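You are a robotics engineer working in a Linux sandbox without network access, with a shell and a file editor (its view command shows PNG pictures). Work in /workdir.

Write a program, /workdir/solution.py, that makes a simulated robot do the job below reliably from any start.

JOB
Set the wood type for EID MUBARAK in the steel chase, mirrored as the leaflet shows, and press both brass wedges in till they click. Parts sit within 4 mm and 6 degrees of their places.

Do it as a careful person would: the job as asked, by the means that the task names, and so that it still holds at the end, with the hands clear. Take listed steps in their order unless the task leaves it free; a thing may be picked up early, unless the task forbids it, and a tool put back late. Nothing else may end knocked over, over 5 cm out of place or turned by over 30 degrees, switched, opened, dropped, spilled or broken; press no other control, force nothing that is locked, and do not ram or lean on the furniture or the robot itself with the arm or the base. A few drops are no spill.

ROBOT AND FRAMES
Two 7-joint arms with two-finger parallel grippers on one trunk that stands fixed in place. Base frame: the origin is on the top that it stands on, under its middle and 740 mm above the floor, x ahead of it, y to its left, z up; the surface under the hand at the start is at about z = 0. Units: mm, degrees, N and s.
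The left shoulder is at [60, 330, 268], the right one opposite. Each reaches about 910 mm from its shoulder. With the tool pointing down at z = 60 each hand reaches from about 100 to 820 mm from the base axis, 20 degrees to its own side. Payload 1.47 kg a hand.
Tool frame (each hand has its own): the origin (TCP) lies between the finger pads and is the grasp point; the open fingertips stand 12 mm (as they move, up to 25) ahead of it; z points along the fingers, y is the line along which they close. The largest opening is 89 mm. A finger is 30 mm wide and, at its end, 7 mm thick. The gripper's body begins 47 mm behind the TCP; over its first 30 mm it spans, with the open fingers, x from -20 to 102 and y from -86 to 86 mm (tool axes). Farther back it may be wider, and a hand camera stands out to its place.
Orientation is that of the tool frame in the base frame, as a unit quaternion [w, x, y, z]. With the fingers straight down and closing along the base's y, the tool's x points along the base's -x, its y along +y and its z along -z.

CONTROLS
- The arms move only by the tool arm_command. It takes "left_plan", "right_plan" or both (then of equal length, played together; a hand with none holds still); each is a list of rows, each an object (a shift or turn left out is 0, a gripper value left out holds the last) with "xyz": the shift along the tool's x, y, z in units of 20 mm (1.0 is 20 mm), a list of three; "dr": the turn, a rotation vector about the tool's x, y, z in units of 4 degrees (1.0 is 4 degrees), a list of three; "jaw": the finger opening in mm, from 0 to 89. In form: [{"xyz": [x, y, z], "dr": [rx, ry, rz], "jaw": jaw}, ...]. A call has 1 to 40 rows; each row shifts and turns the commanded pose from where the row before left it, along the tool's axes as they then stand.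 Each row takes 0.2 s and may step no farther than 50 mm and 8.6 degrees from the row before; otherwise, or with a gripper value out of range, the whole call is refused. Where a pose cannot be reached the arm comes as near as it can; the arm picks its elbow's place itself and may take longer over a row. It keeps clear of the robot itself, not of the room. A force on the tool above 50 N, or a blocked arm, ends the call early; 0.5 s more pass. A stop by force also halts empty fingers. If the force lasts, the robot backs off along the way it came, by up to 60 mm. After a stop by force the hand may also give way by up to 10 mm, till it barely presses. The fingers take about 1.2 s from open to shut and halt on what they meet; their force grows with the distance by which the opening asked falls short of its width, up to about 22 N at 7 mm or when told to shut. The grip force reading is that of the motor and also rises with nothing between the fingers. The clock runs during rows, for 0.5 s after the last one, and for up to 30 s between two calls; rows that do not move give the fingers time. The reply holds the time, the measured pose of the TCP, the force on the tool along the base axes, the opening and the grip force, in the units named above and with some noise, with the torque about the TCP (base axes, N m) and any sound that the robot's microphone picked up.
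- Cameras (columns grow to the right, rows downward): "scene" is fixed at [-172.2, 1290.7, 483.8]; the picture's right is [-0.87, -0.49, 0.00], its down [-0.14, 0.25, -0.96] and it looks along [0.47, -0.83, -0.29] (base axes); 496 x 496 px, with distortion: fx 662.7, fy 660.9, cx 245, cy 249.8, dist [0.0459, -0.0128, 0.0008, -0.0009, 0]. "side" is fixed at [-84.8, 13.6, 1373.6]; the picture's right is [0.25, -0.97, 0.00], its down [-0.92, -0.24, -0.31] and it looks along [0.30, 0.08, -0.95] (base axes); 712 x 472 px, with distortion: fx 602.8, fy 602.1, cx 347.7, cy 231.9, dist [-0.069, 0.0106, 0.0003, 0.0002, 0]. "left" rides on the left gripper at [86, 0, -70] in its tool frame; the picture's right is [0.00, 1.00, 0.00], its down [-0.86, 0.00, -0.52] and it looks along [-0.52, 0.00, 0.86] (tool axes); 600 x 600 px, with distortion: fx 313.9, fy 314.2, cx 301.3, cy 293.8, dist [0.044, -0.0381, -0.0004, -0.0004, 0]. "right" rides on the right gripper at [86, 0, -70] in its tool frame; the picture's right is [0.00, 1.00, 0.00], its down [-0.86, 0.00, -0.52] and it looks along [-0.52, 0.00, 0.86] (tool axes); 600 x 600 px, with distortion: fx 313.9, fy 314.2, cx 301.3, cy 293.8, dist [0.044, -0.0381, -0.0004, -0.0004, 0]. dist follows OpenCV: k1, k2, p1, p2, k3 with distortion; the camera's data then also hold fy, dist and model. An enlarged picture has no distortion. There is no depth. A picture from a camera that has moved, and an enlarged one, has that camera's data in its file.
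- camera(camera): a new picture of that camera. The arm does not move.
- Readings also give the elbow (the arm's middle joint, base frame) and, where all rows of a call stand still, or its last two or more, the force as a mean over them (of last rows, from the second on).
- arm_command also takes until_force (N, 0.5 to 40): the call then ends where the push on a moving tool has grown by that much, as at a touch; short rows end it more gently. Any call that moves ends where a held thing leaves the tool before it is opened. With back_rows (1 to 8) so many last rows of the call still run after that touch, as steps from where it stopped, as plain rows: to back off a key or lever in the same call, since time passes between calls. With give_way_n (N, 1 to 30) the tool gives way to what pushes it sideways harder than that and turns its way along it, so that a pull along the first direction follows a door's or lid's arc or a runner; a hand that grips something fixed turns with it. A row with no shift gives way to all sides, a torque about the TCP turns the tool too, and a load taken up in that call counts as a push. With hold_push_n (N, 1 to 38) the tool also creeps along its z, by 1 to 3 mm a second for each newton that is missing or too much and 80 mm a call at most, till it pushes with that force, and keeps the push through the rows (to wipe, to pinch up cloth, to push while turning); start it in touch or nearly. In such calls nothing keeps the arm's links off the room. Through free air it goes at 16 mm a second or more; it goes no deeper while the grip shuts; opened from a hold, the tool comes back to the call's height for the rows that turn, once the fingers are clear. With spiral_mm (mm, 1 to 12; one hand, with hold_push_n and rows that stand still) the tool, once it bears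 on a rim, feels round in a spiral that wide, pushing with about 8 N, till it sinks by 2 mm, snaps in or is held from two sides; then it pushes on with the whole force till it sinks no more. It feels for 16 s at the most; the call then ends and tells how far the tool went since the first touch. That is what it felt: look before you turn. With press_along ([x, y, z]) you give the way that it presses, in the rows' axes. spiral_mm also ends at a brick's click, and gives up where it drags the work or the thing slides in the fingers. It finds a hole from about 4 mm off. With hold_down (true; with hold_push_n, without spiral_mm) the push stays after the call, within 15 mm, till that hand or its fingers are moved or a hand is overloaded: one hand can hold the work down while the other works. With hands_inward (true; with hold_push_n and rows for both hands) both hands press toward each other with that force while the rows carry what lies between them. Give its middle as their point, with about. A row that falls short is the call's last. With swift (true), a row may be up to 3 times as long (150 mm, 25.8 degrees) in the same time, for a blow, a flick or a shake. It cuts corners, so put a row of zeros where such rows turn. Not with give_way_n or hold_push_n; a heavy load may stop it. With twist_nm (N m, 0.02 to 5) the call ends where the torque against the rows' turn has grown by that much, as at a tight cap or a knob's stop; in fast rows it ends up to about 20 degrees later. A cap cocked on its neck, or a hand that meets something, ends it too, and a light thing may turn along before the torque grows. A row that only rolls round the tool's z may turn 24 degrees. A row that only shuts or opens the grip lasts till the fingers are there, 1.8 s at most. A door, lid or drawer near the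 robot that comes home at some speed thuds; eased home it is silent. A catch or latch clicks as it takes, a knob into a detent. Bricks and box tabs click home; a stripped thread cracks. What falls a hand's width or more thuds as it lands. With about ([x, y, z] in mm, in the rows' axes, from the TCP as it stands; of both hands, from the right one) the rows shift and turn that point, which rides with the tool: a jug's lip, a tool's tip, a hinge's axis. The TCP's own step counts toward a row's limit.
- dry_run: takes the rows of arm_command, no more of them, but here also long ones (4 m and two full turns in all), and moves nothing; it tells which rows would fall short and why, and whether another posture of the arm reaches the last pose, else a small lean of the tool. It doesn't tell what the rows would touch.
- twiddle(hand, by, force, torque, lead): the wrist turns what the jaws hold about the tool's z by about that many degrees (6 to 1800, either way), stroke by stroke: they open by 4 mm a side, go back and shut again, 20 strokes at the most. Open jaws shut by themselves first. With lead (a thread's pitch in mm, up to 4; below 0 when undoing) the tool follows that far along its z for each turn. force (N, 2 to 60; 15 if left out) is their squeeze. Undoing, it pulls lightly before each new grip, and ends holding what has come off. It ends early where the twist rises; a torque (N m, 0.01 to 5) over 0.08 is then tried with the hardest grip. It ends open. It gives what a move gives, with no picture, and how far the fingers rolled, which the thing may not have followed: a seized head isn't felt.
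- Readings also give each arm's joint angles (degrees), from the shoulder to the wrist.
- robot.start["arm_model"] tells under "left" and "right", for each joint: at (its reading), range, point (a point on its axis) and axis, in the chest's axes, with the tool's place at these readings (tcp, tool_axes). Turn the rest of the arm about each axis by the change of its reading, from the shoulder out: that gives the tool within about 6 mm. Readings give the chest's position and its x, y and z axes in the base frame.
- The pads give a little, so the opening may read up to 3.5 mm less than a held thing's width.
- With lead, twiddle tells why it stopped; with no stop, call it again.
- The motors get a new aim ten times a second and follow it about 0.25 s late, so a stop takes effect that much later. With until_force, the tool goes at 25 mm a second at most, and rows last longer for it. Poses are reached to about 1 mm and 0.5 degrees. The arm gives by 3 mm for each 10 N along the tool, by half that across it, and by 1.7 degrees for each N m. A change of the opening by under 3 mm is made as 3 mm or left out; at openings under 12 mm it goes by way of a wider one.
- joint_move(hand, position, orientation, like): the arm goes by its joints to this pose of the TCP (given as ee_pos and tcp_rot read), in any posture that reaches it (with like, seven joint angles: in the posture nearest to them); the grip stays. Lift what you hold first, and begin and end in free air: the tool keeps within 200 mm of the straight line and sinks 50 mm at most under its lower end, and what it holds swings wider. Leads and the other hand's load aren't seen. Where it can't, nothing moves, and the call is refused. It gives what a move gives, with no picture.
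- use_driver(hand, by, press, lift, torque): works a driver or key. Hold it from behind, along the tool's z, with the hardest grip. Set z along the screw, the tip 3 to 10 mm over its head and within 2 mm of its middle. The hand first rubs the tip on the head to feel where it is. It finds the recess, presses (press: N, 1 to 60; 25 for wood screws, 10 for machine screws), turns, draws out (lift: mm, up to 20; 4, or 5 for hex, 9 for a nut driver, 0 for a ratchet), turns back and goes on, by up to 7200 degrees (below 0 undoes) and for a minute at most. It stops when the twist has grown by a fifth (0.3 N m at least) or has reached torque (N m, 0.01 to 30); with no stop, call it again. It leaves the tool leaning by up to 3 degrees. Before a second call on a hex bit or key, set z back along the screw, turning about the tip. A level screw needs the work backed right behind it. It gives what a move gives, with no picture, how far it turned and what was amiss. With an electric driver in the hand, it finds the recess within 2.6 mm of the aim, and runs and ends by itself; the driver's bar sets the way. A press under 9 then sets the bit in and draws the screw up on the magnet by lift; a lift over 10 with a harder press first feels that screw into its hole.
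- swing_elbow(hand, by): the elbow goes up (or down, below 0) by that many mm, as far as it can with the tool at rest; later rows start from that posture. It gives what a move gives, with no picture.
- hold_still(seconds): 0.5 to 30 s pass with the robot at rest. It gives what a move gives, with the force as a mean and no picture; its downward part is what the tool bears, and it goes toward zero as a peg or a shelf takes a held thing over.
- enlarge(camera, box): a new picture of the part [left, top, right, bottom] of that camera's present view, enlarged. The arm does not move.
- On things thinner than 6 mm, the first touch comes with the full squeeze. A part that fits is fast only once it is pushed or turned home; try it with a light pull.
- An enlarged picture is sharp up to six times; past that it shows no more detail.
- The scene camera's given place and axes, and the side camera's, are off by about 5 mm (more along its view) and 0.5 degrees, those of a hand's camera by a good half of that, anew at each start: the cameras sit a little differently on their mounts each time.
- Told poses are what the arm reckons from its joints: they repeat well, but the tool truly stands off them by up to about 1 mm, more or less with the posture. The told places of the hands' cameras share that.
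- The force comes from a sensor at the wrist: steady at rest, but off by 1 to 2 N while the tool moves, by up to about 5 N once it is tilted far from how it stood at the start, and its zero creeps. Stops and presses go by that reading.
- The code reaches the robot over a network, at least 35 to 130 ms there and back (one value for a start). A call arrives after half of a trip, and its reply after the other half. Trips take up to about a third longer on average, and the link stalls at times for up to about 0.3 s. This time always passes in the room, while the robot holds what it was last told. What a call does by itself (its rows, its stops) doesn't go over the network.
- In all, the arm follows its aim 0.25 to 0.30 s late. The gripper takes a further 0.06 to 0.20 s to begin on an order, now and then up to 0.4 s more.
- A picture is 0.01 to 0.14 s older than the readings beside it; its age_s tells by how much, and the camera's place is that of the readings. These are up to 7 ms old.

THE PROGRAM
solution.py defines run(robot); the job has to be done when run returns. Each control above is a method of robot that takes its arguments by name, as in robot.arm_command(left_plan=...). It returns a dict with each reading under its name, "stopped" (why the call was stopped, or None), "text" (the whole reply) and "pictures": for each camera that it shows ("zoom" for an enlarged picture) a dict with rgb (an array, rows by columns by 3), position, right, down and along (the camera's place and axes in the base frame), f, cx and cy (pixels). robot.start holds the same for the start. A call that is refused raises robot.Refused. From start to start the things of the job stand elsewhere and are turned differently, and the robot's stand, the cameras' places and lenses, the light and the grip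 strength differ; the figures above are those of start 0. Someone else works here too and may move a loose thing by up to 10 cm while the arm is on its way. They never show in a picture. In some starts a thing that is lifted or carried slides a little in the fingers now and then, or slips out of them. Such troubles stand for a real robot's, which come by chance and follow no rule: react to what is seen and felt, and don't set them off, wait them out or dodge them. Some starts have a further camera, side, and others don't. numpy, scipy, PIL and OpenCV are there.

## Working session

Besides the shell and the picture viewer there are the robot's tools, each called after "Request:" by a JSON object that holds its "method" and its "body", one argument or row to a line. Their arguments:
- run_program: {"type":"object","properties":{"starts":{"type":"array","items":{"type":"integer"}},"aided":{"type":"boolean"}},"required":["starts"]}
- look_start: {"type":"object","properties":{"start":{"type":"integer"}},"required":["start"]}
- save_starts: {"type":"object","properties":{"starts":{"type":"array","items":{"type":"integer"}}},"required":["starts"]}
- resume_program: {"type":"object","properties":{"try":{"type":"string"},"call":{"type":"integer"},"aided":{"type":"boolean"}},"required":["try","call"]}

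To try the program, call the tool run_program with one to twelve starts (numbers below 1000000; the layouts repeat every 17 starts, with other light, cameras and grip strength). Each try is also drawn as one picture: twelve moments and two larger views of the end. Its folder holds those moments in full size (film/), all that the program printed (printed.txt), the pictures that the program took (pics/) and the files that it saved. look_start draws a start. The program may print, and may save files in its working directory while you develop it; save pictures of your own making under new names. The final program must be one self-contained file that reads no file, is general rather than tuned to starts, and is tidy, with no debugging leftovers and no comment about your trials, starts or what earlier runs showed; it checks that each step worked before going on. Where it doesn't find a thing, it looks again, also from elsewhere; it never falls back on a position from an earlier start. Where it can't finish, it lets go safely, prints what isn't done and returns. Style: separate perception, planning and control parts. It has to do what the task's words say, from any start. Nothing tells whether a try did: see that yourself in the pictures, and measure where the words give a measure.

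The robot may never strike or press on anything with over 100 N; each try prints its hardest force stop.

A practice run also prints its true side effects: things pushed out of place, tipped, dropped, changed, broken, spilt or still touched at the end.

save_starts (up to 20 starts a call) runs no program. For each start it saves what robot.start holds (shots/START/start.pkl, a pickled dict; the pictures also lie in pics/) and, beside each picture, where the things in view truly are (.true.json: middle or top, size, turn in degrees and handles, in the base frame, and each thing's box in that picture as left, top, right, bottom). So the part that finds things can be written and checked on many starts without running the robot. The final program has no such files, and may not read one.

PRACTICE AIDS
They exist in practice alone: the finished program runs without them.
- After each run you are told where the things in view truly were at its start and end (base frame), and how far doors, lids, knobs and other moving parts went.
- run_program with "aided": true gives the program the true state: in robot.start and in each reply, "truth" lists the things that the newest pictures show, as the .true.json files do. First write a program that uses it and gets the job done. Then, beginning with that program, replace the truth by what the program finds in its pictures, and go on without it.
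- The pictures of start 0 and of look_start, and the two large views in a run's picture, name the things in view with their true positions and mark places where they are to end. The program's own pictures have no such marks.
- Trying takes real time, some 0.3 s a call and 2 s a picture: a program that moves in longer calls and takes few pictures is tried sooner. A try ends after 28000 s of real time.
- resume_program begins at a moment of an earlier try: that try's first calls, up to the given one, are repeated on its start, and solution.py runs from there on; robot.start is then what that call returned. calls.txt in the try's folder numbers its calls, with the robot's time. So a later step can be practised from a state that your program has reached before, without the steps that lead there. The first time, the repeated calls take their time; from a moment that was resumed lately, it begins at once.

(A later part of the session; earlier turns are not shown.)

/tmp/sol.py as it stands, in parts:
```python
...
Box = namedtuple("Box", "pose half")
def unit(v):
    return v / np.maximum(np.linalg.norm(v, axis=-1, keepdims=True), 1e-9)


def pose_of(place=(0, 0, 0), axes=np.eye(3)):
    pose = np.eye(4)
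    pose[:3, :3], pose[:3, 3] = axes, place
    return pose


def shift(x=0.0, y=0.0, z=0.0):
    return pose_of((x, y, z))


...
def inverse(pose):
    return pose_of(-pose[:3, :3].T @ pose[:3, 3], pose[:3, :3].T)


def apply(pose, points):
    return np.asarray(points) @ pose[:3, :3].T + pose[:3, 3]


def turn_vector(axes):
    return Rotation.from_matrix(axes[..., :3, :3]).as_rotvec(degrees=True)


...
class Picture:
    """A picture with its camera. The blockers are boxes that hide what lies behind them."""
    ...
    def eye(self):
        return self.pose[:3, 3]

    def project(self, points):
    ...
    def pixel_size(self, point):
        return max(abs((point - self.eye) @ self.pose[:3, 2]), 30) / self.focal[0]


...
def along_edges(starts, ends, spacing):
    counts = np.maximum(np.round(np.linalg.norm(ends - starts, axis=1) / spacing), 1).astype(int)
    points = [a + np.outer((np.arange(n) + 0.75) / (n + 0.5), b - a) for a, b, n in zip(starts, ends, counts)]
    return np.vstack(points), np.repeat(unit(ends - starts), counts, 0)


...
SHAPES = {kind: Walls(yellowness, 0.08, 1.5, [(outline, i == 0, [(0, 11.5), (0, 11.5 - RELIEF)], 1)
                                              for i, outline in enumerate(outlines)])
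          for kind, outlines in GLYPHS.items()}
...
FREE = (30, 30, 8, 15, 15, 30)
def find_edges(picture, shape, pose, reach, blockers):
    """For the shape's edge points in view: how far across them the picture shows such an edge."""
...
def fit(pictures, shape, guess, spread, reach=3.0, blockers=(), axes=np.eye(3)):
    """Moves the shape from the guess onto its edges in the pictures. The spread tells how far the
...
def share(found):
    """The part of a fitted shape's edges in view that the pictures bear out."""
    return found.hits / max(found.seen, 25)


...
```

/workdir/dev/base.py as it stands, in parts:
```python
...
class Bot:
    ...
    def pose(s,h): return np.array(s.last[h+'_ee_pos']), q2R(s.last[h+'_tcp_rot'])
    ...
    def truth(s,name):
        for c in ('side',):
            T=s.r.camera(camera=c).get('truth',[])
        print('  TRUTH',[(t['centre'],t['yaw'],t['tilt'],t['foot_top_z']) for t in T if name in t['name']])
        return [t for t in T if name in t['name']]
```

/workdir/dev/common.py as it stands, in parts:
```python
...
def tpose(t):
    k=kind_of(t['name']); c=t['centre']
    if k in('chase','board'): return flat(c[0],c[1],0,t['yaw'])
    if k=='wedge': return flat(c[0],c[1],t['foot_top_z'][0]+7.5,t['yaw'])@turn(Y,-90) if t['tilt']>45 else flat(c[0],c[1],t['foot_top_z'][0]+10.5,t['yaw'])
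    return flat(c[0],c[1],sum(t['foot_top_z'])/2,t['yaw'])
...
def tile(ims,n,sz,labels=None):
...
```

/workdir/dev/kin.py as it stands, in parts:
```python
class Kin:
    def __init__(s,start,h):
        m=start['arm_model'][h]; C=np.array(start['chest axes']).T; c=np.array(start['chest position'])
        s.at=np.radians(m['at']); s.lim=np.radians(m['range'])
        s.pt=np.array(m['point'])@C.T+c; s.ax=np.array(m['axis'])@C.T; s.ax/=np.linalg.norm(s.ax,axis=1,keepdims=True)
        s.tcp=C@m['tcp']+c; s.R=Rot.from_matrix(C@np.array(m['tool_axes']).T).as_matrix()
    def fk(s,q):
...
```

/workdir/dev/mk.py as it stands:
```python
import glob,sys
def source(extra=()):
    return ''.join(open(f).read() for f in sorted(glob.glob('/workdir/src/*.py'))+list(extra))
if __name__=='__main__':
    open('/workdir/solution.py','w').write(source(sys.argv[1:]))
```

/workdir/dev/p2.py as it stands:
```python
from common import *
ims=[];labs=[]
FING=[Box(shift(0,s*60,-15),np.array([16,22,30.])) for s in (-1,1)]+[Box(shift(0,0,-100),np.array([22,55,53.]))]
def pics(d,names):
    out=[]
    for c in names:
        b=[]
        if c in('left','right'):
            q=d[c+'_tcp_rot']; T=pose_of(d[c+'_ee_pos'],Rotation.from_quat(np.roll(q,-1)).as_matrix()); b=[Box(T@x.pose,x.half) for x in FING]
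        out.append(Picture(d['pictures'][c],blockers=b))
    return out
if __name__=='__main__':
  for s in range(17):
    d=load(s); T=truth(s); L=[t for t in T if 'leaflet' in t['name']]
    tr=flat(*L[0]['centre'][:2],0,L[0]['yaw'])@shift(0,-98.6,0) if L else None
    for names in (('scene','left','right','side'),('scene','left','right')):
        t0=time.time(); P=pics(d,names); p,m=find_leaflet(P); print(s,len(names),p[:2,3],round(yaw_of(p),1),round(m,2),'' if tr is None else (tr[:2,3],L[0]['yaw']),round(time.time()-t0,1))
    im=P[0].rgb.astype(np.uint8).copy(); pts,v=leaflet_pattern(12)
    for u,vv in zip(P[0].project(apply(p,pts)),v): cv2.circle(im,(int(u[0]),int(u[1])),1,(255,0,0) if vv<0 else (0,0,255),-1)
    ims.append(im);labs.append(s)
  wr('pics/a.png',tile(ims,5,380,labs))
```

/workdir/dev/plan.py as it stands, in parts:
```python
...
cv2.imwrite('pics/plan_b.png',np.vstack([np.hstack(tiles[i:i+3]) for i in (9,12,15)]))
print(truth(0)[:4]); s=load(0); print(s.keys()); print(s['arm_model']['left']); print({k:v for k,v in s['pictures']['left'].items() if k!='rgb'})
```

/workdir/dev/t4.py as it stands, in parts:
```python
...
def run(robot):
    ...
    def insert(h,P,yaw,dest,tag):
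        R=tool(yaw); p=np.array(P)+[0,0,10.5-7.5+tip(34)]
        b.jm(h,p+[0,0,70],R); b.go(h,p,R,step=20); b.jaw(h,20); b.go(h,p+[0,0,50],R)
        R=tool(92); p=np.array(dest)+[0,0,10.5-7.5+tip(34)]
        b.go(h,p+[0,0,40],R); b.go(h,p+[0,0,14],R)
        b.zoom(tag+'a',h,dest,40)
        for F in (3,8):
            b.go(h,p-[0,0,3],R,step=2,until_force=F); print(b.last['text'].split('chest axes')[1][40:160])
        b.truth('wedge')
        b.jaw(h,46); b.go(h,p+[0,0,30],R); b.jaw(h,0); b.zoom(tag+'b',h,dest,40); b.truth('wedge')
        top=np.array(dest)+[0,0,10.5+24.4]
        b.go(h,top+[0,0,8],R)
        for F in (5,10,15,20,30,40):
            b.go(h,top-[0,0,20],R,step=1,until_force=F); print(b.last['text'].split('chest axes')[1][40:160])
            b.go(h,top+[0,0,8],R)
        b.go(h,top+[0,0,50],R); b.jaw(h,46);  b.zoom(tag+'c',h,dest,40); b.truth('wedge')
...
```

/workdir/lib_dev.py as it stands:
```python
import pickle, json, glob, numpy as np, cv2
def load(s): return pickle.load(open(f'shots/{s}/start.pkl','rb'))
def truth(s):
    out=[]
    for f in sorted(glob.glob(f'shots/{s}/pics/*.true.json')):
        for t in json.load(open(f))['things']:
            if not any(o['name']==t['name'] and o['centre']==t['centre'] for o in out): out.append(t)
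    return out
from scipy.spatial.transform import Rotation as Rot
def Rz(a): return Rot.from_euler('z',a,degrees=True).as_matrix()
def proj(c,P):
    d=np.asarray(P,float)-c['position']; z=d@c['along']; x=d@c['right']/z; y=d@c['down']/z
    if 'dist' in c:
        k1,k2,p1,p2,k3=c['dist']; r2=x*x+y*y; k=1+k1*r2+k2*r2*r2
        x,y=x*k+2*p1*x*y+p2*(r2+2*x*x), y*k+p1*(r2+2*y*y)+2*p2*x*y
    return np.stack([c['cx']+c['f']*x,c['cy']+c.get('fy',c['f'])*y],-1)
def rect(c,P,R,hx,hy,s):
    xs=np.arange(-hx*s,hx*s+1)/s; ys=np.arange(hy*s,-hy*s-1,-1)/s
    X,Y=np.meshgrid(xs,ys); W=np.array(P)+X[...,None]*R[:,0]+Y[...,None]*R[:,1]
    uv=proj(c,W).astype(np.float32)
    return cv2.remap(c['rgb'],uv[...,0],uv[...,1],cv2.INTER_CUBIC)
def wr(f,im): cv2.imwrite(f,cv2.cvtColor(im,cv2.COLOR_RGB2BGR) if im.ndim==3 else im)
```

View /workdir/pics/a.png

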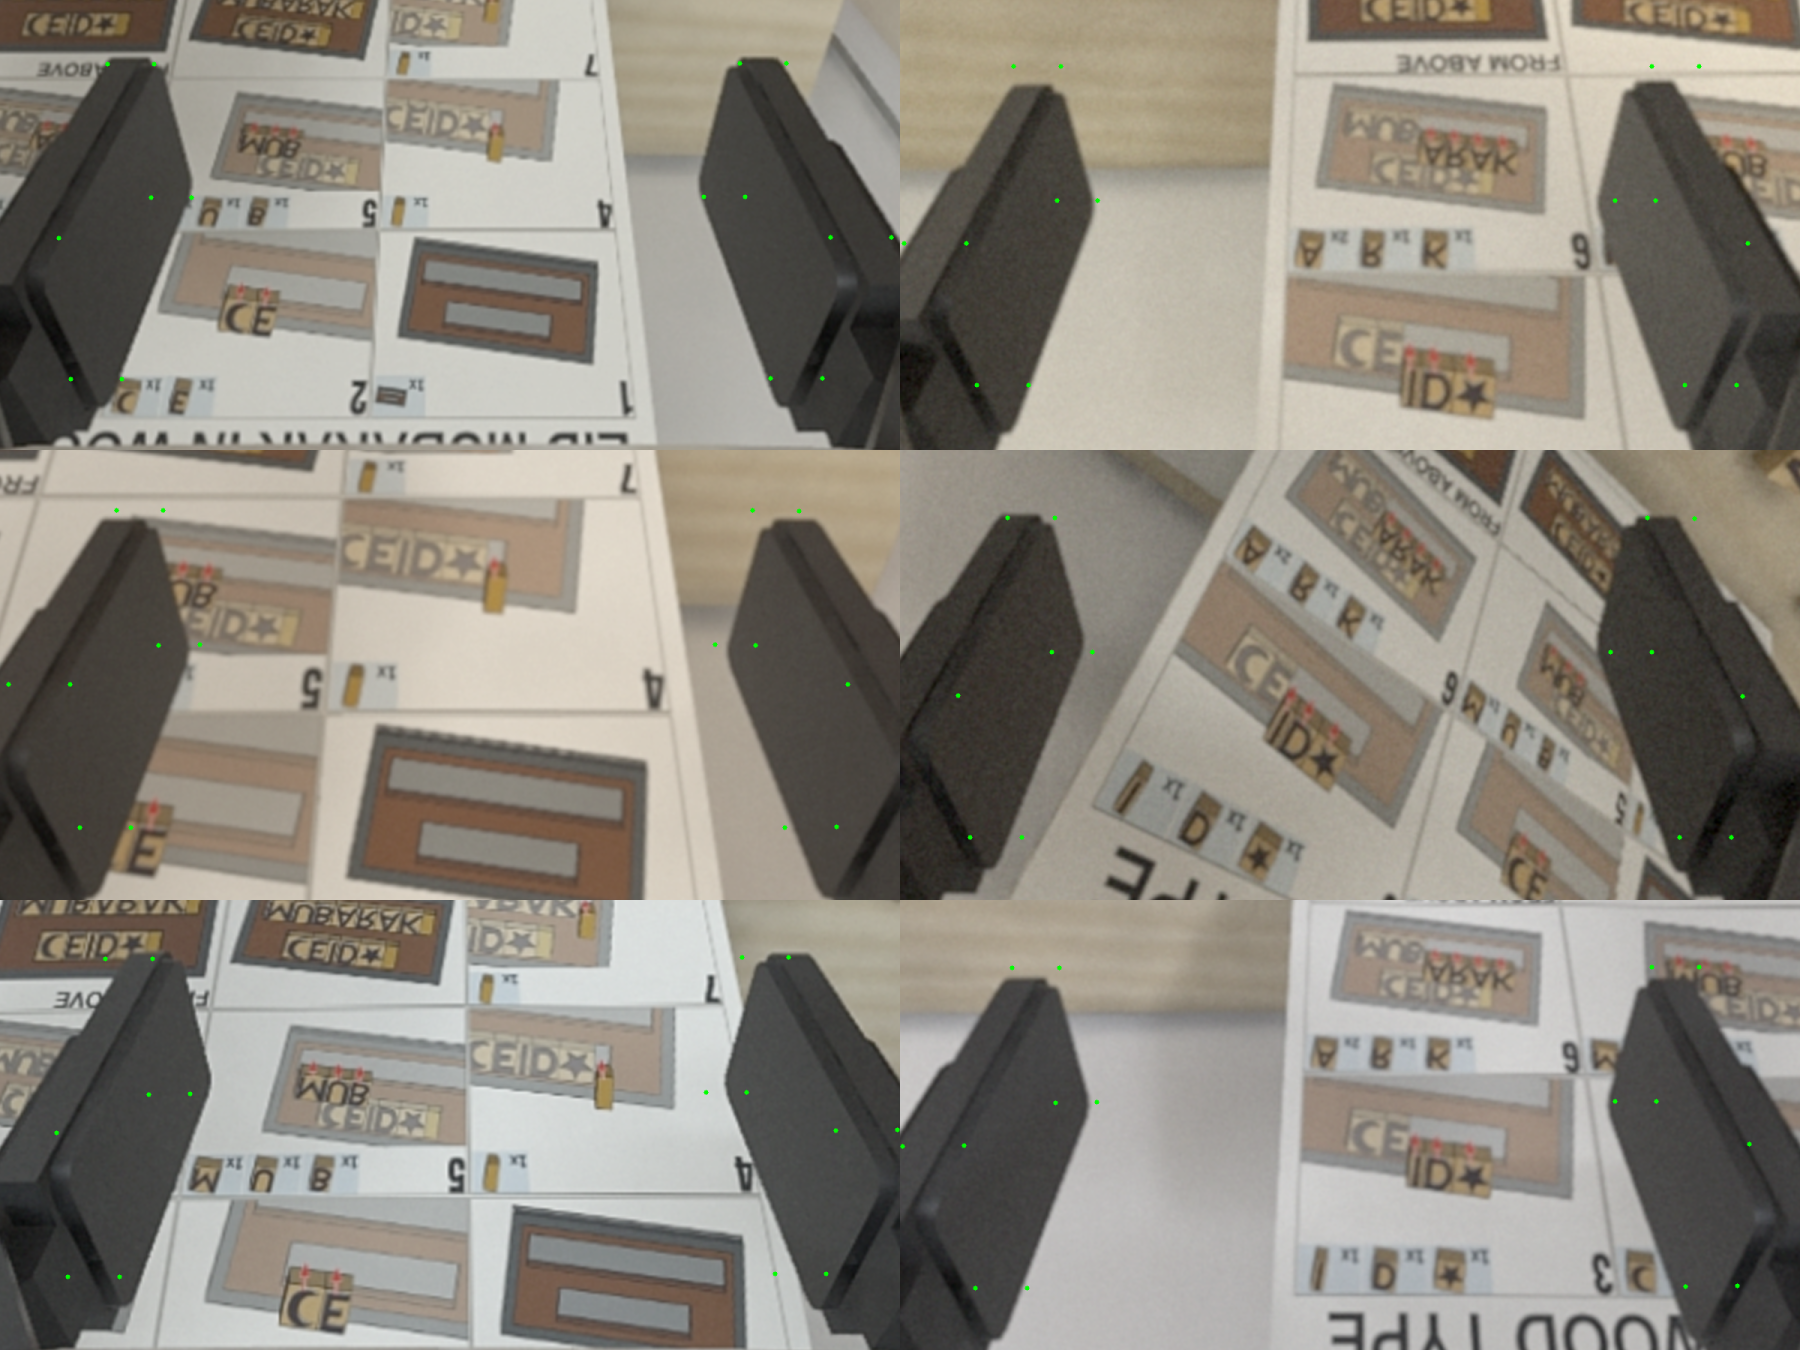

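```bash
cd /workdir; cat > dev/p5.py <<'E'
from common import *
from scipy.optimize import least_squares
class Fixed:
    def __init__(s,measure,step,spacing,segs):
        s.measure,s.step=measure,step; segs=np.array(segs,float)
        a=np.vstack([segs[:,0],segs[:,1]*[1,-1,1]]); b=np.vstack([segs[:,1],segs[:,0]*[1,-1,1]])
        s.p,s.t=along_edges(a,b,spacing); s.id=np.repeat(np.arange(len(a))%len(segs),np.maximum(np.round(np.linalg.norm(b-a,axis=1)/spacing),1).astype(int))
    def edges(s,eye): return s.p,s.t,np.ones(len(s.p))
segs=np.array([[(-15,44.4,-22),(-15,44.4,8)],[(-11,44.4,12.5),(11,44.4,12.5)],[(14.5,47,12),(14.5,50.5,12)],[(15,51.4,9),(15,51.4,-1)]])[:,::-1].copy()
D=[]
for s in range(17):
    d=load(s)
    for c in('left','right'):
        P=Picture(d['pictures'][c]); q=d[c+'_tcp_rot']; T=pose_of(d[c+'_ee_pos'],Rotation.from_quat(np.roll(q,-1)).as_matrix())
        D.append((s,c,Picture(d['pictures'][c],inverse(T)@P.pose)))
for flip in (0,1):
    S=Fixed(brightness,0.3,1,segs[:,::-1] if flip else segs); print(flip,[round(share(fit([P],S,np.eye(4),(3,3,3,.02,.02,.02),5.)),2) for s,c,P in D[:8]])
segs=segs[:,::-1].copy() if len(sys.argv)>1 else segs
for it in range(4):
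    S=Fixed(brightness,0.3,1,segs); F=[fit([P],S,np.eye(4),(3,3,3,.02,.02,.02),5.) for s,c,P in D]
    tr=np.array([f.pose[:3,3] for f in F]); print('mean',tr.mean(0),'sd',tr.std(0),'share',np.round([share(f) for f in F],2),np.mean([f.error for f in F]))
    R=[]
    for f,(s,c,P) in zip(F,D):
        e=find_edges(P,S,f.pose,1.,()); R.append(np.where(e.weights>.5,e.offsets,np.nan))
    R=np.nanmedian(R,0); print(R[:len(R)//2])
    for k in range(len(segs)):
        n=e.normals[S.id==k][0]; segs[k]+=n*np.median(R[S.id==k])
print(segs); print(np.array([P.eye for s,c,P in D]).mean(0),(np.array([P.eye for s,c,P in D])-tr).mean(0),(np.array([P.eye for s,c,P in D])-tr).std(0))
from p2 import pics
for f,(s,c,P) in zip(F,D):
    d=load(s); Q=pics(d,[c])[0]; ch=[tpose(t) for t in truth(s) if 'chase' in t['name']][0]
    a=fit([Q],SHAPES['chase'],ch,FREE,8.); Q.pose[:3,3]-=Q.pose[:3,:3]@P.pose[:3,:3].T@f.pose[:3,3]; b=fit([Q],SHAPES['chase'],ch,FREE,8.)
    if b.hits>400: print(s,c,f.pose[:3,3],'|',a.pose[:3,3]-ch[:3,3],b.pose[:3,3]-ch[:3,3],turn_vector(b.pose@ch.T),round(share(b),2),int(b.hits))
E
python3 dev/p5.py 2>&1 | head -3;  python3 dev/p5.py x
```

```text
0 [1.0, 0.97, 0.95, 0.99, 0.98, 0.93, 1.0, 0.92]
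1 [0.13, 0.12, 0.13, 0.0, 0.0, 0.0, 0.08, 0.0]
mean [ 0.7  -0.45 -1.2 ] sd [2.22 1.68 2.69] share [1.   0.97 0.95 0.99 0.98 0.93 1.   0.92 1.   0.98 0.97 0.97 0.98 1.   0.97 0.98 0.89 0.98 0.98 0.98 0.98 1.   1.   0.75 0.93 0.97 0.99 0.96 0.92 0.98 0.99 0.95 0.97 0.99] 0.08556634515376088
0 [1.0, 0.97, 0.95, 0.99, 0.98, 0.93, 1.0, 0.92]
1 [0.13, 0.12, 0.13, 0.0, 0.0, 0.0, 0.08, 0.0]
mean [-0.83  0.4   0.46] sd [1.86 2.49 0.98] share [0.13 0.12 0.13 0.   0.   0.   0.08 0.   0.19 0.09 0.25 0.06 0.13 0.11 0.07 0.08 0.14 0.   0.07 0.09 0.08 0.08 0.13 0.08 0.05 0.11 0.08 0.11 0.17 0.03 0.11 0.15 0.11 0.09] inf
[-0.66  0.06 -0.27 -0.07 -0.39  0.38 -0.18  0.1  -0.36  0.22 -0.39 -0.15 -0.23 -0.17 -0.58 -0.88 -0.41 -0.55 -0.49 -0.28  0.12  0.24  0.68  0.47  0.89  0.7   0.79  0.85  0.06  0.39  0.72  0.47  0.17
  0.28  0.26 -0.02 -0.25 -1.12 -0.85  0.48  0.28  0.06  0.08  0.36 -0.28 -0.19 -0.31 -0.2   0.77  0.14 -0.27 -0.2  -0.01 -0.   -0.   -0.    0.02  0.04  0.11 -0.   -0.01  0.01  0.02  0.03  0.03  0.03]
mean [-0.94  0.36  0.31] sd [1.8  2.45 1.11] share [0.13 0.12 0.13 0.   0.   0.   0.08 0.   0.19 0.09 0.19 0.06 0.14 0.11 0.07 0.09 0.13 0.   0.07 0.09 0.07 0.07 0.13 0.08 0.05 0.08 0.08 0.11 0.17 0.05 0.11 0.15 0.12 0.09] inf
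[-1.08 -0.86  0.34  0.75 -0.17 -0.28 -0.2  -0.49 -0.26 -0.47 -0.31 -0.25 -0.25 -0.13 -0.74 -0.76 -0.2  -0.53 -0.42 -0.15  0.    0.02  0.79  0.87  0.87  0.74  0.83  0.9   0.59  0.42  0.67  0.43  0.11
  0.55 -0.06 -0.32 -0.29 -0.68 -0.89 -0.42  0.34  0.02  0.18  0.32 -0.18 -0.11 -0.28 -0.19  0.13  0.09  0.16 -0.15 -0.01 -0.01  0.   -0.   -0.03  0.03  0.11 -0.06 -0.01  0.02  0.02  0.03 -0.    0.03]
mean [-0.92  0.29  0.27] sd [1.8  2.48 1.07] share [0.13 0.12 0.14 0.   0.   0.   0.08 0.   0.2  0.09 0.14 0.06 0.14 0.11 0.07 0.08 0.13 0.   0.07 0.09 0.09 0.06 0.13 0.08 0.04 0.08 0.07 0.11 0.16 0.05 0.11 0.15 0.12 0.09] inf
[-1.06 -0.8   0.4   0.47 -0.03 -0.28 -0.11 -0.5  -0.25 -0.43 -0.27 -0.26 -0.49  0.14 -0.91 -0.69 -0.07 -0.42 -0.4  -0.13  0.05  0.08  0.79  0.9   0.93  0.79  0.45  0.92  0.66  0.44  0.65  0.41  0.08
  0.52 -0.1  -0.35 -0.3  -0.75 -0.89 -0.44  0.32  0.18  0.15  0.29 -0.22 -0.14 -0.3  -0.2   0.42  0.08 -0.04 -0.15 -0.01 -0.01 -0.   -0.   -0.03  0.05  0.16  0.01 -0.    0.03  0.04  0.04  0.01  0.39]
mean [-0.91  0.38  0.3 ] sd [1.8  2.54 1.02] share [0.13 0.12 0.14 0.   0.   0.   0.08 0.   0.2  0.09 0.19 0.06 0.15 0.11 0.07 0.09 0.14 0.   0.07 0.09 0.06 0.06 0.14 0.08 0.12 0.08 0.07 0.11 0.16 0.05 0.1  0.15 0.11 0.09] inf
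[-1.21  0.08  0.16  0.48 -0.02 -0.56 -0.1  -0.53 -0.25 -0.43 -0.24 -0.24 -0.42  0.16 -0.6  -0.63 -0.03 -0.39 -0.36 -0.11  0.05  0.12  0.76  0.84  0.91  0.84  0.47  0.56  0.7   0.92  0.62  0.39  0.04
  0.41  0.12 -0.42 -0.32 -0.91 -1.01 -0.45  0.27  0.1   0.08  0.26 -0.27 -0.18 -0.35 -0.12 -0.05  0.03  0.47 -0.22 -0.01 -0.02 -0.   -0.   -0.04  0.02  0.1  -0.04 -0.01  0.02  0.03  0.03  0.01  0.05]
[[[-15.03  44.33 -22.  ]
  [-15.03  44.33   8.  ]]

 [[-11.    44.63  12.36]
  [ 11.    44.63  12.36]]

 [[ 14.53  47.    12.03]
  [ 14.53  50.5   12.03]]

 [[ 14.95  51.33   9.  ]
  [ 14.95  51.33  -1.  ]]]
[ 86.25  -0.02 -69.69] [ 87.15  -0.4  -69.99] [1.83 2.72 1.08]
0 left [1.62 1.51 1.95] | [ 1.32 -0.87 -5.87] [ 2.94 -2.38 -3.94] [ 0.33  1.13 -0.62] 0.97 511
2 left [0. 0. 0.] | [ 4.46 -0.53 -5.75] [ 4.46 -0.53 -5.75] [-0.81  0.88 -0.05] 0.91 611
2 right [0. 0. 0.] | [ 5.47 -1.1  -7.  ] [ 5.47 -1.1  -7.  ] [-0.05  1.04 -0.14] 0.91 579
4 right [-1.11 -2.35  0.66] | [ 2.45  0.09 -5.44] [ 1.33  2.44 -4.81] [-0.24  0.8   0.41] 0.86 451
7 right [0.38 0.77 0.06] | [-5.03  1.15  2.4 ] [-4.65  0.39  2.43] [-0.92 -0.38  0.04] 0.84 474
8 left [-2.36  3.65  0.13] | [-0.47 -0.17 -1.68] [-2.83 -3.82 -1.55] [ 0.06  0.28 -0.08] 0.93 626
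9 left [0.88 1.31 1.24] | [-1.24  1.98 -3.53] [-0.36  0.66 -2.29] [0.02 0.41 0.12] 0.88 591
10 left [-1.43 -1.25 -1.89] | [-0.44 -4.1   3.95] [-1.86 -2.86  2.07] [ 0.37 -0.34 -0.46] 0.9 537
10 right [-0.62 -2.9   0.3 ] | [-0.07  0.75 -3.77] [-0.66  3.72 -3.6 ] [-0.3   0.58  0.6 ] 0.88 418
11 left [-1.66  2.57 -1.51] | [-1.7  -0.49  2.14] [-3.36 -3.06  0.65] [ 0.08 -0.11 -0.5 ] 0.91 611
12 left [-2.37  5.25 -0.25] | [ 4.2 -0.3 -4.1] [ 1.66 -5.57 -4.14] [ 0.01  0.48 -0.47] 0.81 539
13 right [ 0.66 -4.49  2.26] | [ 0.75  0.05 -0.79] [1.41 4.55 1.41] [-0.41 -0.46  0.48] 0.85 446
14 left [-1.74 -3.09 -1.31] | [-0.35  4.56 -5.15] [-2.09  7.63 -6.49] [0.24 1.27 1.16] 0.87 584
14 right [-1.85  2.97 -0.35] | [ 1.74 -3.16  0.76] [-0.12 -6.14  0.42] [-2.02 -1.18 -0.82] 0.87 453
16 left [-1.67  2.5   1.52] | [-2.47  0.15 -2.35] [-4.14 -2.36 -0.84] [ 1.13  0.21 -0.32] 0.93 625
16 right [-4.31  2.71 -0.23] | [-4.04  1.76  2.8 ] [-8.35 -0.96  2.57] [ 0.38 -0.38 -0.05] 0.84 407
```

```bash
cd /workdir; python3 dev/p5.py | tail -42
```

```text
0 [1.0, 0.97, 0.95, 0.99, 0.98, 0.93, 1.0, 0.92]
1 [0.13, 0.12, 0.13, 0.0, 0.0, 0.0, 0.08, 0.0]
mean [ 0.7  -0.45 -1.2 ] sd [2.22 1.68 2.69] share [1.   0.97 0.95 0.99 0.98 0.93 1.   0.92 1.   0.98 0.97 0.97 0.98 1.   0.97 0.98 0.89 0.98 0.98 0.98 0.98 1.   1.   0.75 0.93 0.97 0.99 0.96 0.92 0.98 0.99 0.95 0.97 0.99] 0.08556634515376088
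[ 0.05  0.06  0.05  0.06  0.06  0.07  0.06  0.07  0.05  0.06  0.06  0.05  0.06  0.05  0.06  0.08  0.08  0.06  0.06  0.07  0.04  0.04  0.06  0.05  0.05  0.04  0.04  0.05  0.05  0.05  0.01 -0.01 -0.02
 -0.01 -0.03 -0.03 -0.02 -0.02 -0.01 -0.04 -0.01 -0.02 -0.02 -0.02 -0.01 -0.02 -0.02 -0.04 -0.03 -0.03 -0.03 -0.04  0.09  0.07  0.11  0.1   0.07  0.09  0.07  0.08  0.08  0.07  0.06  0.06  0.06  0.05]
mean [ 0.7  -0.46 -1.19] sd [2.24 1.67 2.7 ] share [1.   0.96 0.96 1.   0.99 0.94 1.   0.89 1.   0.98 0.98 0.98 0.98 1.   0.97 0.99 0.89 0.98 0.99 0.99 0.99 1.   1.   0.77 0.93 0.98 1.   0.97 0.93 0.98 0.99 0.95 0.97 0.99] 0.07106163936125129
[-0.    0.01  0.    0.01  0.02  0.03  0.02  0.03  0.01  0.01  0.02  0.01  0.01  0.01  0.02  0.04  0.03  0.02  0.02  0.04  0.01  0.01  0.01  0.01  0.01 -0.   -0.01  0.01  0.02  0.01  0.02  0.   -0.
  0.   -0.01 -0.02 -0.02 -0.   -0.   -0.03 -0.01 -0.01 -0.01 -0.01 -0.01 -0.01 -0.02 -0.03 -0.02 -0.01 -0.02 -0.03  0.02  0.01  0.01  0.02  0.03  0.03  0.02  0.02  0.03  0.03  0.02  0.01  0.01  0.01]
mean [ 0.71 -0.46 -1.19] sd [2.24 1.67 2.7 ] share [1.   0.97 0.96 1.   0.99 0.93 1.   0.89 1.   0.98 0.98 0.98 0.98 1.   0.97 0.99 0.89 0.98 0.99 0.99 0.99 1.   1.   0.77 0.93 0.98 1.   0.97 0.93 0.98 0.99 0.95 0.97 0.99] 0.07112995816204236
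[-0.01  0.   -0.01  0.01  0.01  0.02  0.02  0.02  0.01  0.    0.01  0.01  0.    0.    0.01  0.03  0.03  0.02  0.01  0.03  0.    0.    0.    0.    0.01 -0.01 -0.01 -0.    0.01  0.01  0.02  0.    0.
  0.01 -0.01 -0.01 -0.01 -0.01 -0.   -0.03 -0.01 -0.01 -0.01 -0.   -0.01 -0.01 -0.02 -0.02 -0.02 -0.02 -0.02 -0.02  0.    0.   -0.    0.01  0.02  0.02  0.01  0.02  0.02  0.02  0.01  0.01  0.   -0.  ]
mean [ 0.71 -0.46 -1.18] sd [2.24 1.67 2.7 ] share [1.   0.96 0.96 1.   0.99 0.93 1.   0.89 1.   0.98 0.98 0.98 0.98 1.   0.97 0.99 0.9  0.98 0.99 0.99 0.99 1.   1.   0.77 0.94 0.98 1.   0.97 0.93 0.98 0.99 0.95 0.97 0.99] 0.0710762031503466
[-0.01  0.   -0.01  0.01  0.    0.02  0.02  0.02  0.01  0.01  0.01  0.01  0.    0.    0.01  0.02  0.03  0.02  0.01  0.03  0.    0.    0.   -0.    0.01 -0.01 -0.01 -0.    0.01  0.    0.02  0.    0.
  0.01 -0.01 -0.01 -0.01 -0.01 -0.   -0.03 -0.01 -0.01 -0.01 -0.   -0.01 -0.01 -0.02 -0.02 -0.02 -0.01 -0.02 -0.02  0.    0.    0.    0.01  0.02  0.01  0.01  0.02  0.02  0.01  0.02  0.    0.   -0.  ]
[[[-15.03  44.35   8.  ]
  [-15.03  44.35 -22.  ]]

 [[ 11.    44.42  12.49]
  [-11.    44.42  12.49]]

 [[ 14.56  50.5   12.05]
  [ 14.56  47.    12.05]]

 [[ 15.04  51.46  -1.  ]
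  [ 15.04  51.46   9.  ]]]
[ 86.25  -0.02 -69.69] [ 85.54   0.44 -68.5 ] [2.24 1.54 2.62]
0 left [-0.22 -0.44  2.68] | [ 1.32 -0.87 -5.87] [ 1.11 -0.43 -3.22] [ 0.39  1.03 -0.18] 0.97 511
2 left [-1.12  0.62 -0.44] | [ 4.46 -0.53 -5.75] [ 3.33 -1.15 -6.18] [-0.81  0.95 -0.15] 0.91 611
2 right [-4.79 -1.9   2.35] | [ 5.47 -1.1  -7.  ] [ 0.68  0.81 -4.65] [-0.07  0.7   0.13] 0.91 579
4 right [-2.61 -0.67  0.16] | [ 2.45  0.09 -5.44] [-0.17  0.74 -5.28] [-0.24  0.88  0.12] 0.86 451
7 right [ 3.28  1.83 -3.55] | [-5.03  1.15  2.4 ] [-1.76 -0.7  -1.04] [-0.96  0.2  -0.12] 0.84 473
8 left [ 1.31  0.48 -2.58] | [-0.47 -0.17 -1.68] [ 0.84 -0.65 -4.22] [-0.12  0.47 -0.11] 0.93 624
9 left [ 1.67  1.04 -1.79] | [-1.24  1.98 -3.53] [ 0.42  0.95 -5.3 ] [-0.11  0.9   0.13] 0.88 591
10 left [ 0.67 -2.98 -5.18] | [-0.44 -4.1   3.95] [ 0.24 -1.1  -1.17] [ 0.38  0.19 -0.18] 0.9 535
10 right [ 0.37 -0.55 -0.8 ] | [-0.07  0.75 -3.77] [ 0.33  1.37 -4.71] [-0.3   0.76  0.22] 0.88 418
11 left [ 3.4   1.79 -5.07] | [-1.7  -0.49  2.14] [ 1.69 -2.27 -2.89] [ 0.09  0.46 -0.36] 0.91 608
12 left [-1.98 -0.17  1.24] | [ 4.2 -0.3 -4.1] [ 2.4  -0.12 -3.07] [ 0.03  0.37 -0.14] 0.81 541
13 right [-0.46 -1.22 -0.72] | [ 0.75  0.05 -0.79] [ 0.29  1.27 -1.52] [-0.63 -0.09  0.14] 0.84 444
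14 left [0.29 3.2  1.61] | [-0.35  4.56 -5.15] [-0.06  1.36 -3.53] [0.46 0.87 0.18] 0.87 582
14 right [-0.03 -3.35 -3.59] | [ 1.74 -3.16  0.76] [ 1.73  0.17 -2.78] [-2.26 -0.77 -0.1 ] 0.87 452
16 left [ 2.85 -0.21 -1.6 ] | [-2.47  0.15 -2.35] [ 0.38  0.38 -3.93] [1.11 0.7  0.05] 0.93 623
16 right [ 4.14  0.61 -4.44] | [-4.04  1.76  2.8 ] [ 0.09  1.13 -1.61] [0.31 0.27 0.17] 0.84 406
```

```bash
cd /workdir; cat > src/20_arm.py <<'E'


# ======================================================================================
# Planning
# ======================================================================================

# ---- The arms ----

FULL_OPENING = 88.8
FINGER_HALF_WIDTH = 15.0
# Balls (x, y, z, radius) round a gripper's body and camera in its tool frame, and round the mast.
BODY_BALLS = np.array([(0, -32, -66, 24), (0, 0, -66, 24), (0, 32, -66, 24), (0, -22, -100, 34), (0, 22, -100, 34),
                       (0, 0, -140, 44), (0, 0, -190, 44), (88, 0, -74, 20), (56, 0, -100, 14),
                       (-48, 0, -112, 22), (-48, 0, -135, 22)], float)
MAST_BALLS = np.array([(0, 0, 15, 52), (0, 0, 60, 48), (45, 0, 88, 38), (-70, 0, 88, 42)]
                      + [(15 - 0.25 * z, 0, 100 + z, 34) for z in range(0, 560, 40)] + [(-150, 0, 700, 130)], float)


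def tip_reach(opening):
    """How far the fingertips stand ahead of the TCP."""
    return np.sqrt(55 ** 2 - ((opening - 18) / 2) ** 2) - 29.5


def finger_balls(opening):
    """Balls round the two fingers and their links; the tips are drawn by points."""
    face, tip, edge = opening / 2, tip_reach(opening), FINGER_HALF_WIDTH
    one = [(x, face + y, tip, 0) for x in np.linspace(-edge, edge, 9) for y in (0, 7)]
    one += [(x, face + y, tip - z, 0) for x in (-edge, edge) for y in (0, 7) for z in (5, 10, 16, 24)]
    one += [(x, face + 10, tip - z, 4) for x in (-4, 4) for z in (12, 20, 28)]
    one += [(0, face + 10, tip - 42, 15), (0, face + 20, tip - 58, 14), (0, 56 + face / 3, -52, 16)]
    return np.vstack([one, np.array(one) * (1, -1, 1, 1)])


def hand_boxes(tool, opening):
    """Boxes round what of a hand hides things from its camera."""
    face, tip = opening / 2, tip_reach(opening)
    boxes = [Box(shift(0, 0, -100), np.array([23, 58, 54]))]
    for side in (-1, 1):
        boxes += [Box(shift(0, side * (face + 4.2), tip - 20), np.array([16, 4, 21])),
                  Box(shift(0, side * (face + 20), tip - 40), np.array([12, 14, 34]))]
    return [Box(tool @ box.pose, box.half) for box in boxes]


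def placed_balls(poses, balls):
    """The balls as they stand at each of the poses."""
    centres = balls[:, :3] @ poses[..., :3, :3].swapaxes(-1, -2) + poses[..., None, :3, 3]
    return np.concatenate([centres, np.broadcast_to(balls[:, 3:], centres.shape[:-1] + (1,))], -1)


def spin(axes, angles):
    return Rotation.from_rotvec(axes * np.asarray(angles)[..., None], degrees=True).as_matrix()


def turned(rotations, vectors):
    return (rotations @ vectors[..., None])[..., 0]


def dot(a, b):
    return np.sum(a * b, -1)


def swing(axis, a, b):
    """The angle about an axis that takes a to b."""
    return np.degrees(np.arctan2(dot(axis, np.cross(a, b)), dot(a, b) - dot(a, axis) * dot(b, axis)))


def swings_for(axis, a, b, product):
    """The two angles about an axis that give a this dot product with b; NaN where there are none."""
    fixed = dot(a, axis) * dot(b, axis)
    cosine = (product - fixed) / np.maximum(np.hypot(dot(a, b) - fixed, dot(axis, np.cross(a, b))), 1e-9)
    apart = np.degrees(np.arccos(np.where(np.abs(cosine) <= 1, cosine, np.nan)))
    return swing(axis, a, b) + np.stack([-apart, apart])


class Arm:
    """Kinematics of an arm whose first three axes meet at the shoulder, the fifth and sixth at the wrist.
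    Postures are rows of seven joint angles."""

    def __init__(self, start, side):
        model = start["arm_model"][side]
        chest = pose_of(start["chest position"], np.transpose(start["chest axes"]))
        self.rest, self.limits = np.array(model["at"]), np.array(model["range"]).T
        self.points, self.axes = apply(chest, model["point"]), unit(model["axis"] @ chest[:3, :3].T)
        self.tool = chest @ pose_of(model["tcp"], Rotation.from_matrix(np.transpose(model["tool_axes"])).as_matrix())
        self.shoulder, self.wrist = self.points[1], self.points[4]
        self.column = np.array([(*self.shoulder[:2], z, 50) for z in np.arange(30, self.shoulder[2], 30)]
                               + [(*self.shoulder[:2], -60, 100)])
        cross = np.cross(np.eye(3), self.axes[:, None])
        self.generators = np.zeros((7, 4, 4))
        self.generators[:, :3, :3], self.generators[:, :3, 3] = cross, -turned(cross, self.points)

    def joint_motions(self, changes):
        angles = np.radians(changes)[..., None, None]
        return np.eye(4) + np.sin(angles) * self.generators + (1 - np.cos(angles)) * (self.generators @ self.generators)

    def forward(self, postures):
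        """The tool's pose, and a point on each joint's axis with that axis."""
        links = self.joint_motions(postures - self.rest)
        for k in range(1, 7):
            links[..., k, :, :] = links[..., k - 1, :, :] @ links[..., k, :, :]
        return (links[..., 6, :, :] @ self.tool, turned(links[..., :3, :3], self.points) + links[..., :3, 3],
                turned(links[..., :3, :3], self.axes))

    def balls(self, postures):
        """Balls round the links from the shoulder to the wrist."""
        _, points, axes = self.forward(postures)
        shoulder, elbow, wrist = points[..., 1, :], points[..., 3, :], points[..., 4, :]
        forearm = wrist + axes[..., 4, :] * dot(elbow - wrist, axes[..., 4, :])[..., None]
        chain = [(shoulder, 85), (0.5 * (shoulder + points[..., 2, :]), 65), (points[..., 2, :], 60), (elbow, 80),
                 (0.75 * forearm + 0.25 * wrist, 60), (0.5 * (forearm + wrist), 55), (0.25 * forearm + 0.75 * wrist, 60),
                 (wrist, 68), (points[..., 6, :] - 97 * axes[..., 6, :] * np.sign(-self.axes[6] @ self.tool[:3, 2]) * -1, 52)]
        return np.stack([np.concatenate([c, np.full(c.shape[:-1] + (1,), r)], -1) for c, r in chain], -2)

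    def postures(self, pose, spare=8.0):
        """Postures all over the range that put the tool at the pose."""
        a, rest = self.axes, self.rest
        last = np.arange(-172.0, 173.0, 4.0) - rest[6]
        rigid = pose @ inverse(self.tool) @ self.joint_motions(np.outer(-last, np.eye(7)[6]))[:, 6]
        reach = turned(rigid[:, :3, :3], self.wrist) + rigid[:, :3, 3] - self.shoulder
        lower, upper = self.wrist - self.points[3], self.points[3] - self.shoulder
        bends = swings_for(a[3], lower, upper, (dot(reach, reach) - lower @ lower - upper @ upper) / 2)
        bend = np.min((bends + rest[3] + 20) % 360 - 20, 0) - rest[3]
        last, rigid, reach, bend = (v[np.isfinite(bend)] for v in (last, rigid[:, :3, :3], reach, bend))
        if not len(bend):
            return np.zeros((0, 7))
        elbow, way = spin(a[3], bend), unit(reach)
        folded = unit(turned(elbow, lower) + upper)
        aimed = spin(unit(folded + way), np.full(len(way), 180.0))
        swivels = swings_for(way, turned(aimed @ elbow, a[4]), turned(rigid, a[5]), a[4] @ a[5])
        which = np.nonzero(np.isfinite(swivels))[1]
        if not len(which):
            return np.zeros((0, 7))
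        upper_arm = spin(way[which], swivels[np.isfinite(swivels)]) @ aimed[which]
        second = swings_for(a[1], a[2], a[0], turned(upper_arm, a[2]) @ a[0]).ravel()
        which, upper_arm, second = (v[np.isfinite(second)] for v in (np.tile(which, 2), np.vstack([upper_arm] * 2), second))
        first = swing(a[0], turned(spin(a[1], second), a[2]), turned(upper_arm, a[2]))
        third = swing(a[2], a[1], turned((spin(a[0], first) @ spin(a[1], second)).swapaxes(1, 2) @ upper_arm, a[1]))
        hand = (upper_arm @ elbow[which]).swapaxes(1, 2) @ rigid[which]
        fifth = swing(a[4], a[5], turned(hand, a[5]))
        sixth = -swing(a[5], a[4], turned(hand.swapaxes(1, 2), a[4]))
        found = np.column_stack([first, second, third, bend[which], fifth, sixth, last[which]]) + rest
        middle = self.limits.mean(0)
        found = (found - middle + 180) % 360 - 180 + middle
        return found[self.spare(found) > spare]

    def spare(self, postures):
        """The angle that is left to the nearest joint limit."""
        return np.minimum(postures - self.limits[0], self.limits[1] - postures).min(-1)

    def follow(self, postures, poses):
        """Takes each posture through the tool poses by the least joint motion.
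        Gives the postures on the way, and for each whether it got through."""
        way, through = [], np.ones(len(postures), bool)
        for pose in poses:
            before = postures
            for _ in range(3):
                tool, points, axes = self.forward(postures)
                error = np.hstack([(pose[:3, 3] - tool[:, :3, 3]) / 300,
                                   np.radians(turn_vector(pose[:3, :3] @ tool[:, :3, :3].swapaxes(1, 2)))])
                effect = np.concatenate([np.cross(axes, tool[:, None, :3, 3] - points) / 300, axes], -1)
                damped = effect.swapaxes(1, 2) @ effect + 1e-4 * np.eye(6)
                postures = postures + np.degrees(effect @ np.linalg.solve(damped, error[..., None]))[..., 0]
            through &= ((np.abs(error).max(1) < 0.002) & (self.spare(postures) > 4)
                        & (np.abs(postures - before).max(1) < 22))
            way.append(postures)
        return np.stack(way, 1), through
E
cat > dev/k1.py <<'E'
from common import *
ims=[]
for s in (0,5,8,13,14,15):
    d=load(s)
    for c in ('scene','side'):
        P=Picture(d['pictures'][c]); im=cv2.resize(P.rgb.astype(np.uint8),None,fx=1.5,fy=1.5)
        B=[MAST_BALLS]
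        for h in ('left','right'):
            A=Arm(d,h); q=np.array(d[h+'_joint angles']); T,pts,ax=A.forward(q)
            if c=='side' and s==0:
                t0=time.time(); Q=A.postures(T); print(len(Q),time.time()-t0, np.abs(A.forward(Q)[0]-T).max(), np.abs(Q-q).max(1).min(),T[:3,3],d[h+'_ee_pos'],pts[6],A.balls(q)[-1])
                t0=time.time(); w,ok=A.follow(Q[::10],[shift(0,0,-z)@T for z in range(20,200,20)]); print(ok.mean(),time.time()-t0)
            B+=[A.balls(q),A.column,placed_balls(T,BODY_BALLS),placed_balls(T,finger_balls(88.8))]
        for b in np.vstack(B):
            if (b[:3]-P.eye)@P.pose[:3,2]<50: continue
            u=P.project(b[:3])*1.5; cv2.circle(im,(int(u[0]),int(u[1])),int(1.5*b[3]/P.pixel_size(b[:3])),(255,0,0),1)
        ims.append(im)
wr('pics/a.png',np.vstack([tile(ims[0::2],3,660),tile(ims[1::2],3,660)[np.r_[0:440,660:1100]]]))
E
python3 dev/k1.py
```

```text
110 0.0010752677917480469 0.15102859148373682 2.5025676003305364 [354.42 297.46 347.91] [354.6, 297.3, 347.8] [354.26 297.47 497.71] [354.2  297.46 594.71  52.  ]
0.6363636363636364 0.003623485565185547
44 0.0006926059722900391 0.12382507385646946 25.95332788866683 [461.67 -26.93 338.37] [462.0, -27.1, 338.4] [461.82 -26.77 488.17] [461.88 -26.68 585.17  52.  ]
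0.6 0.0030739307403564453
```

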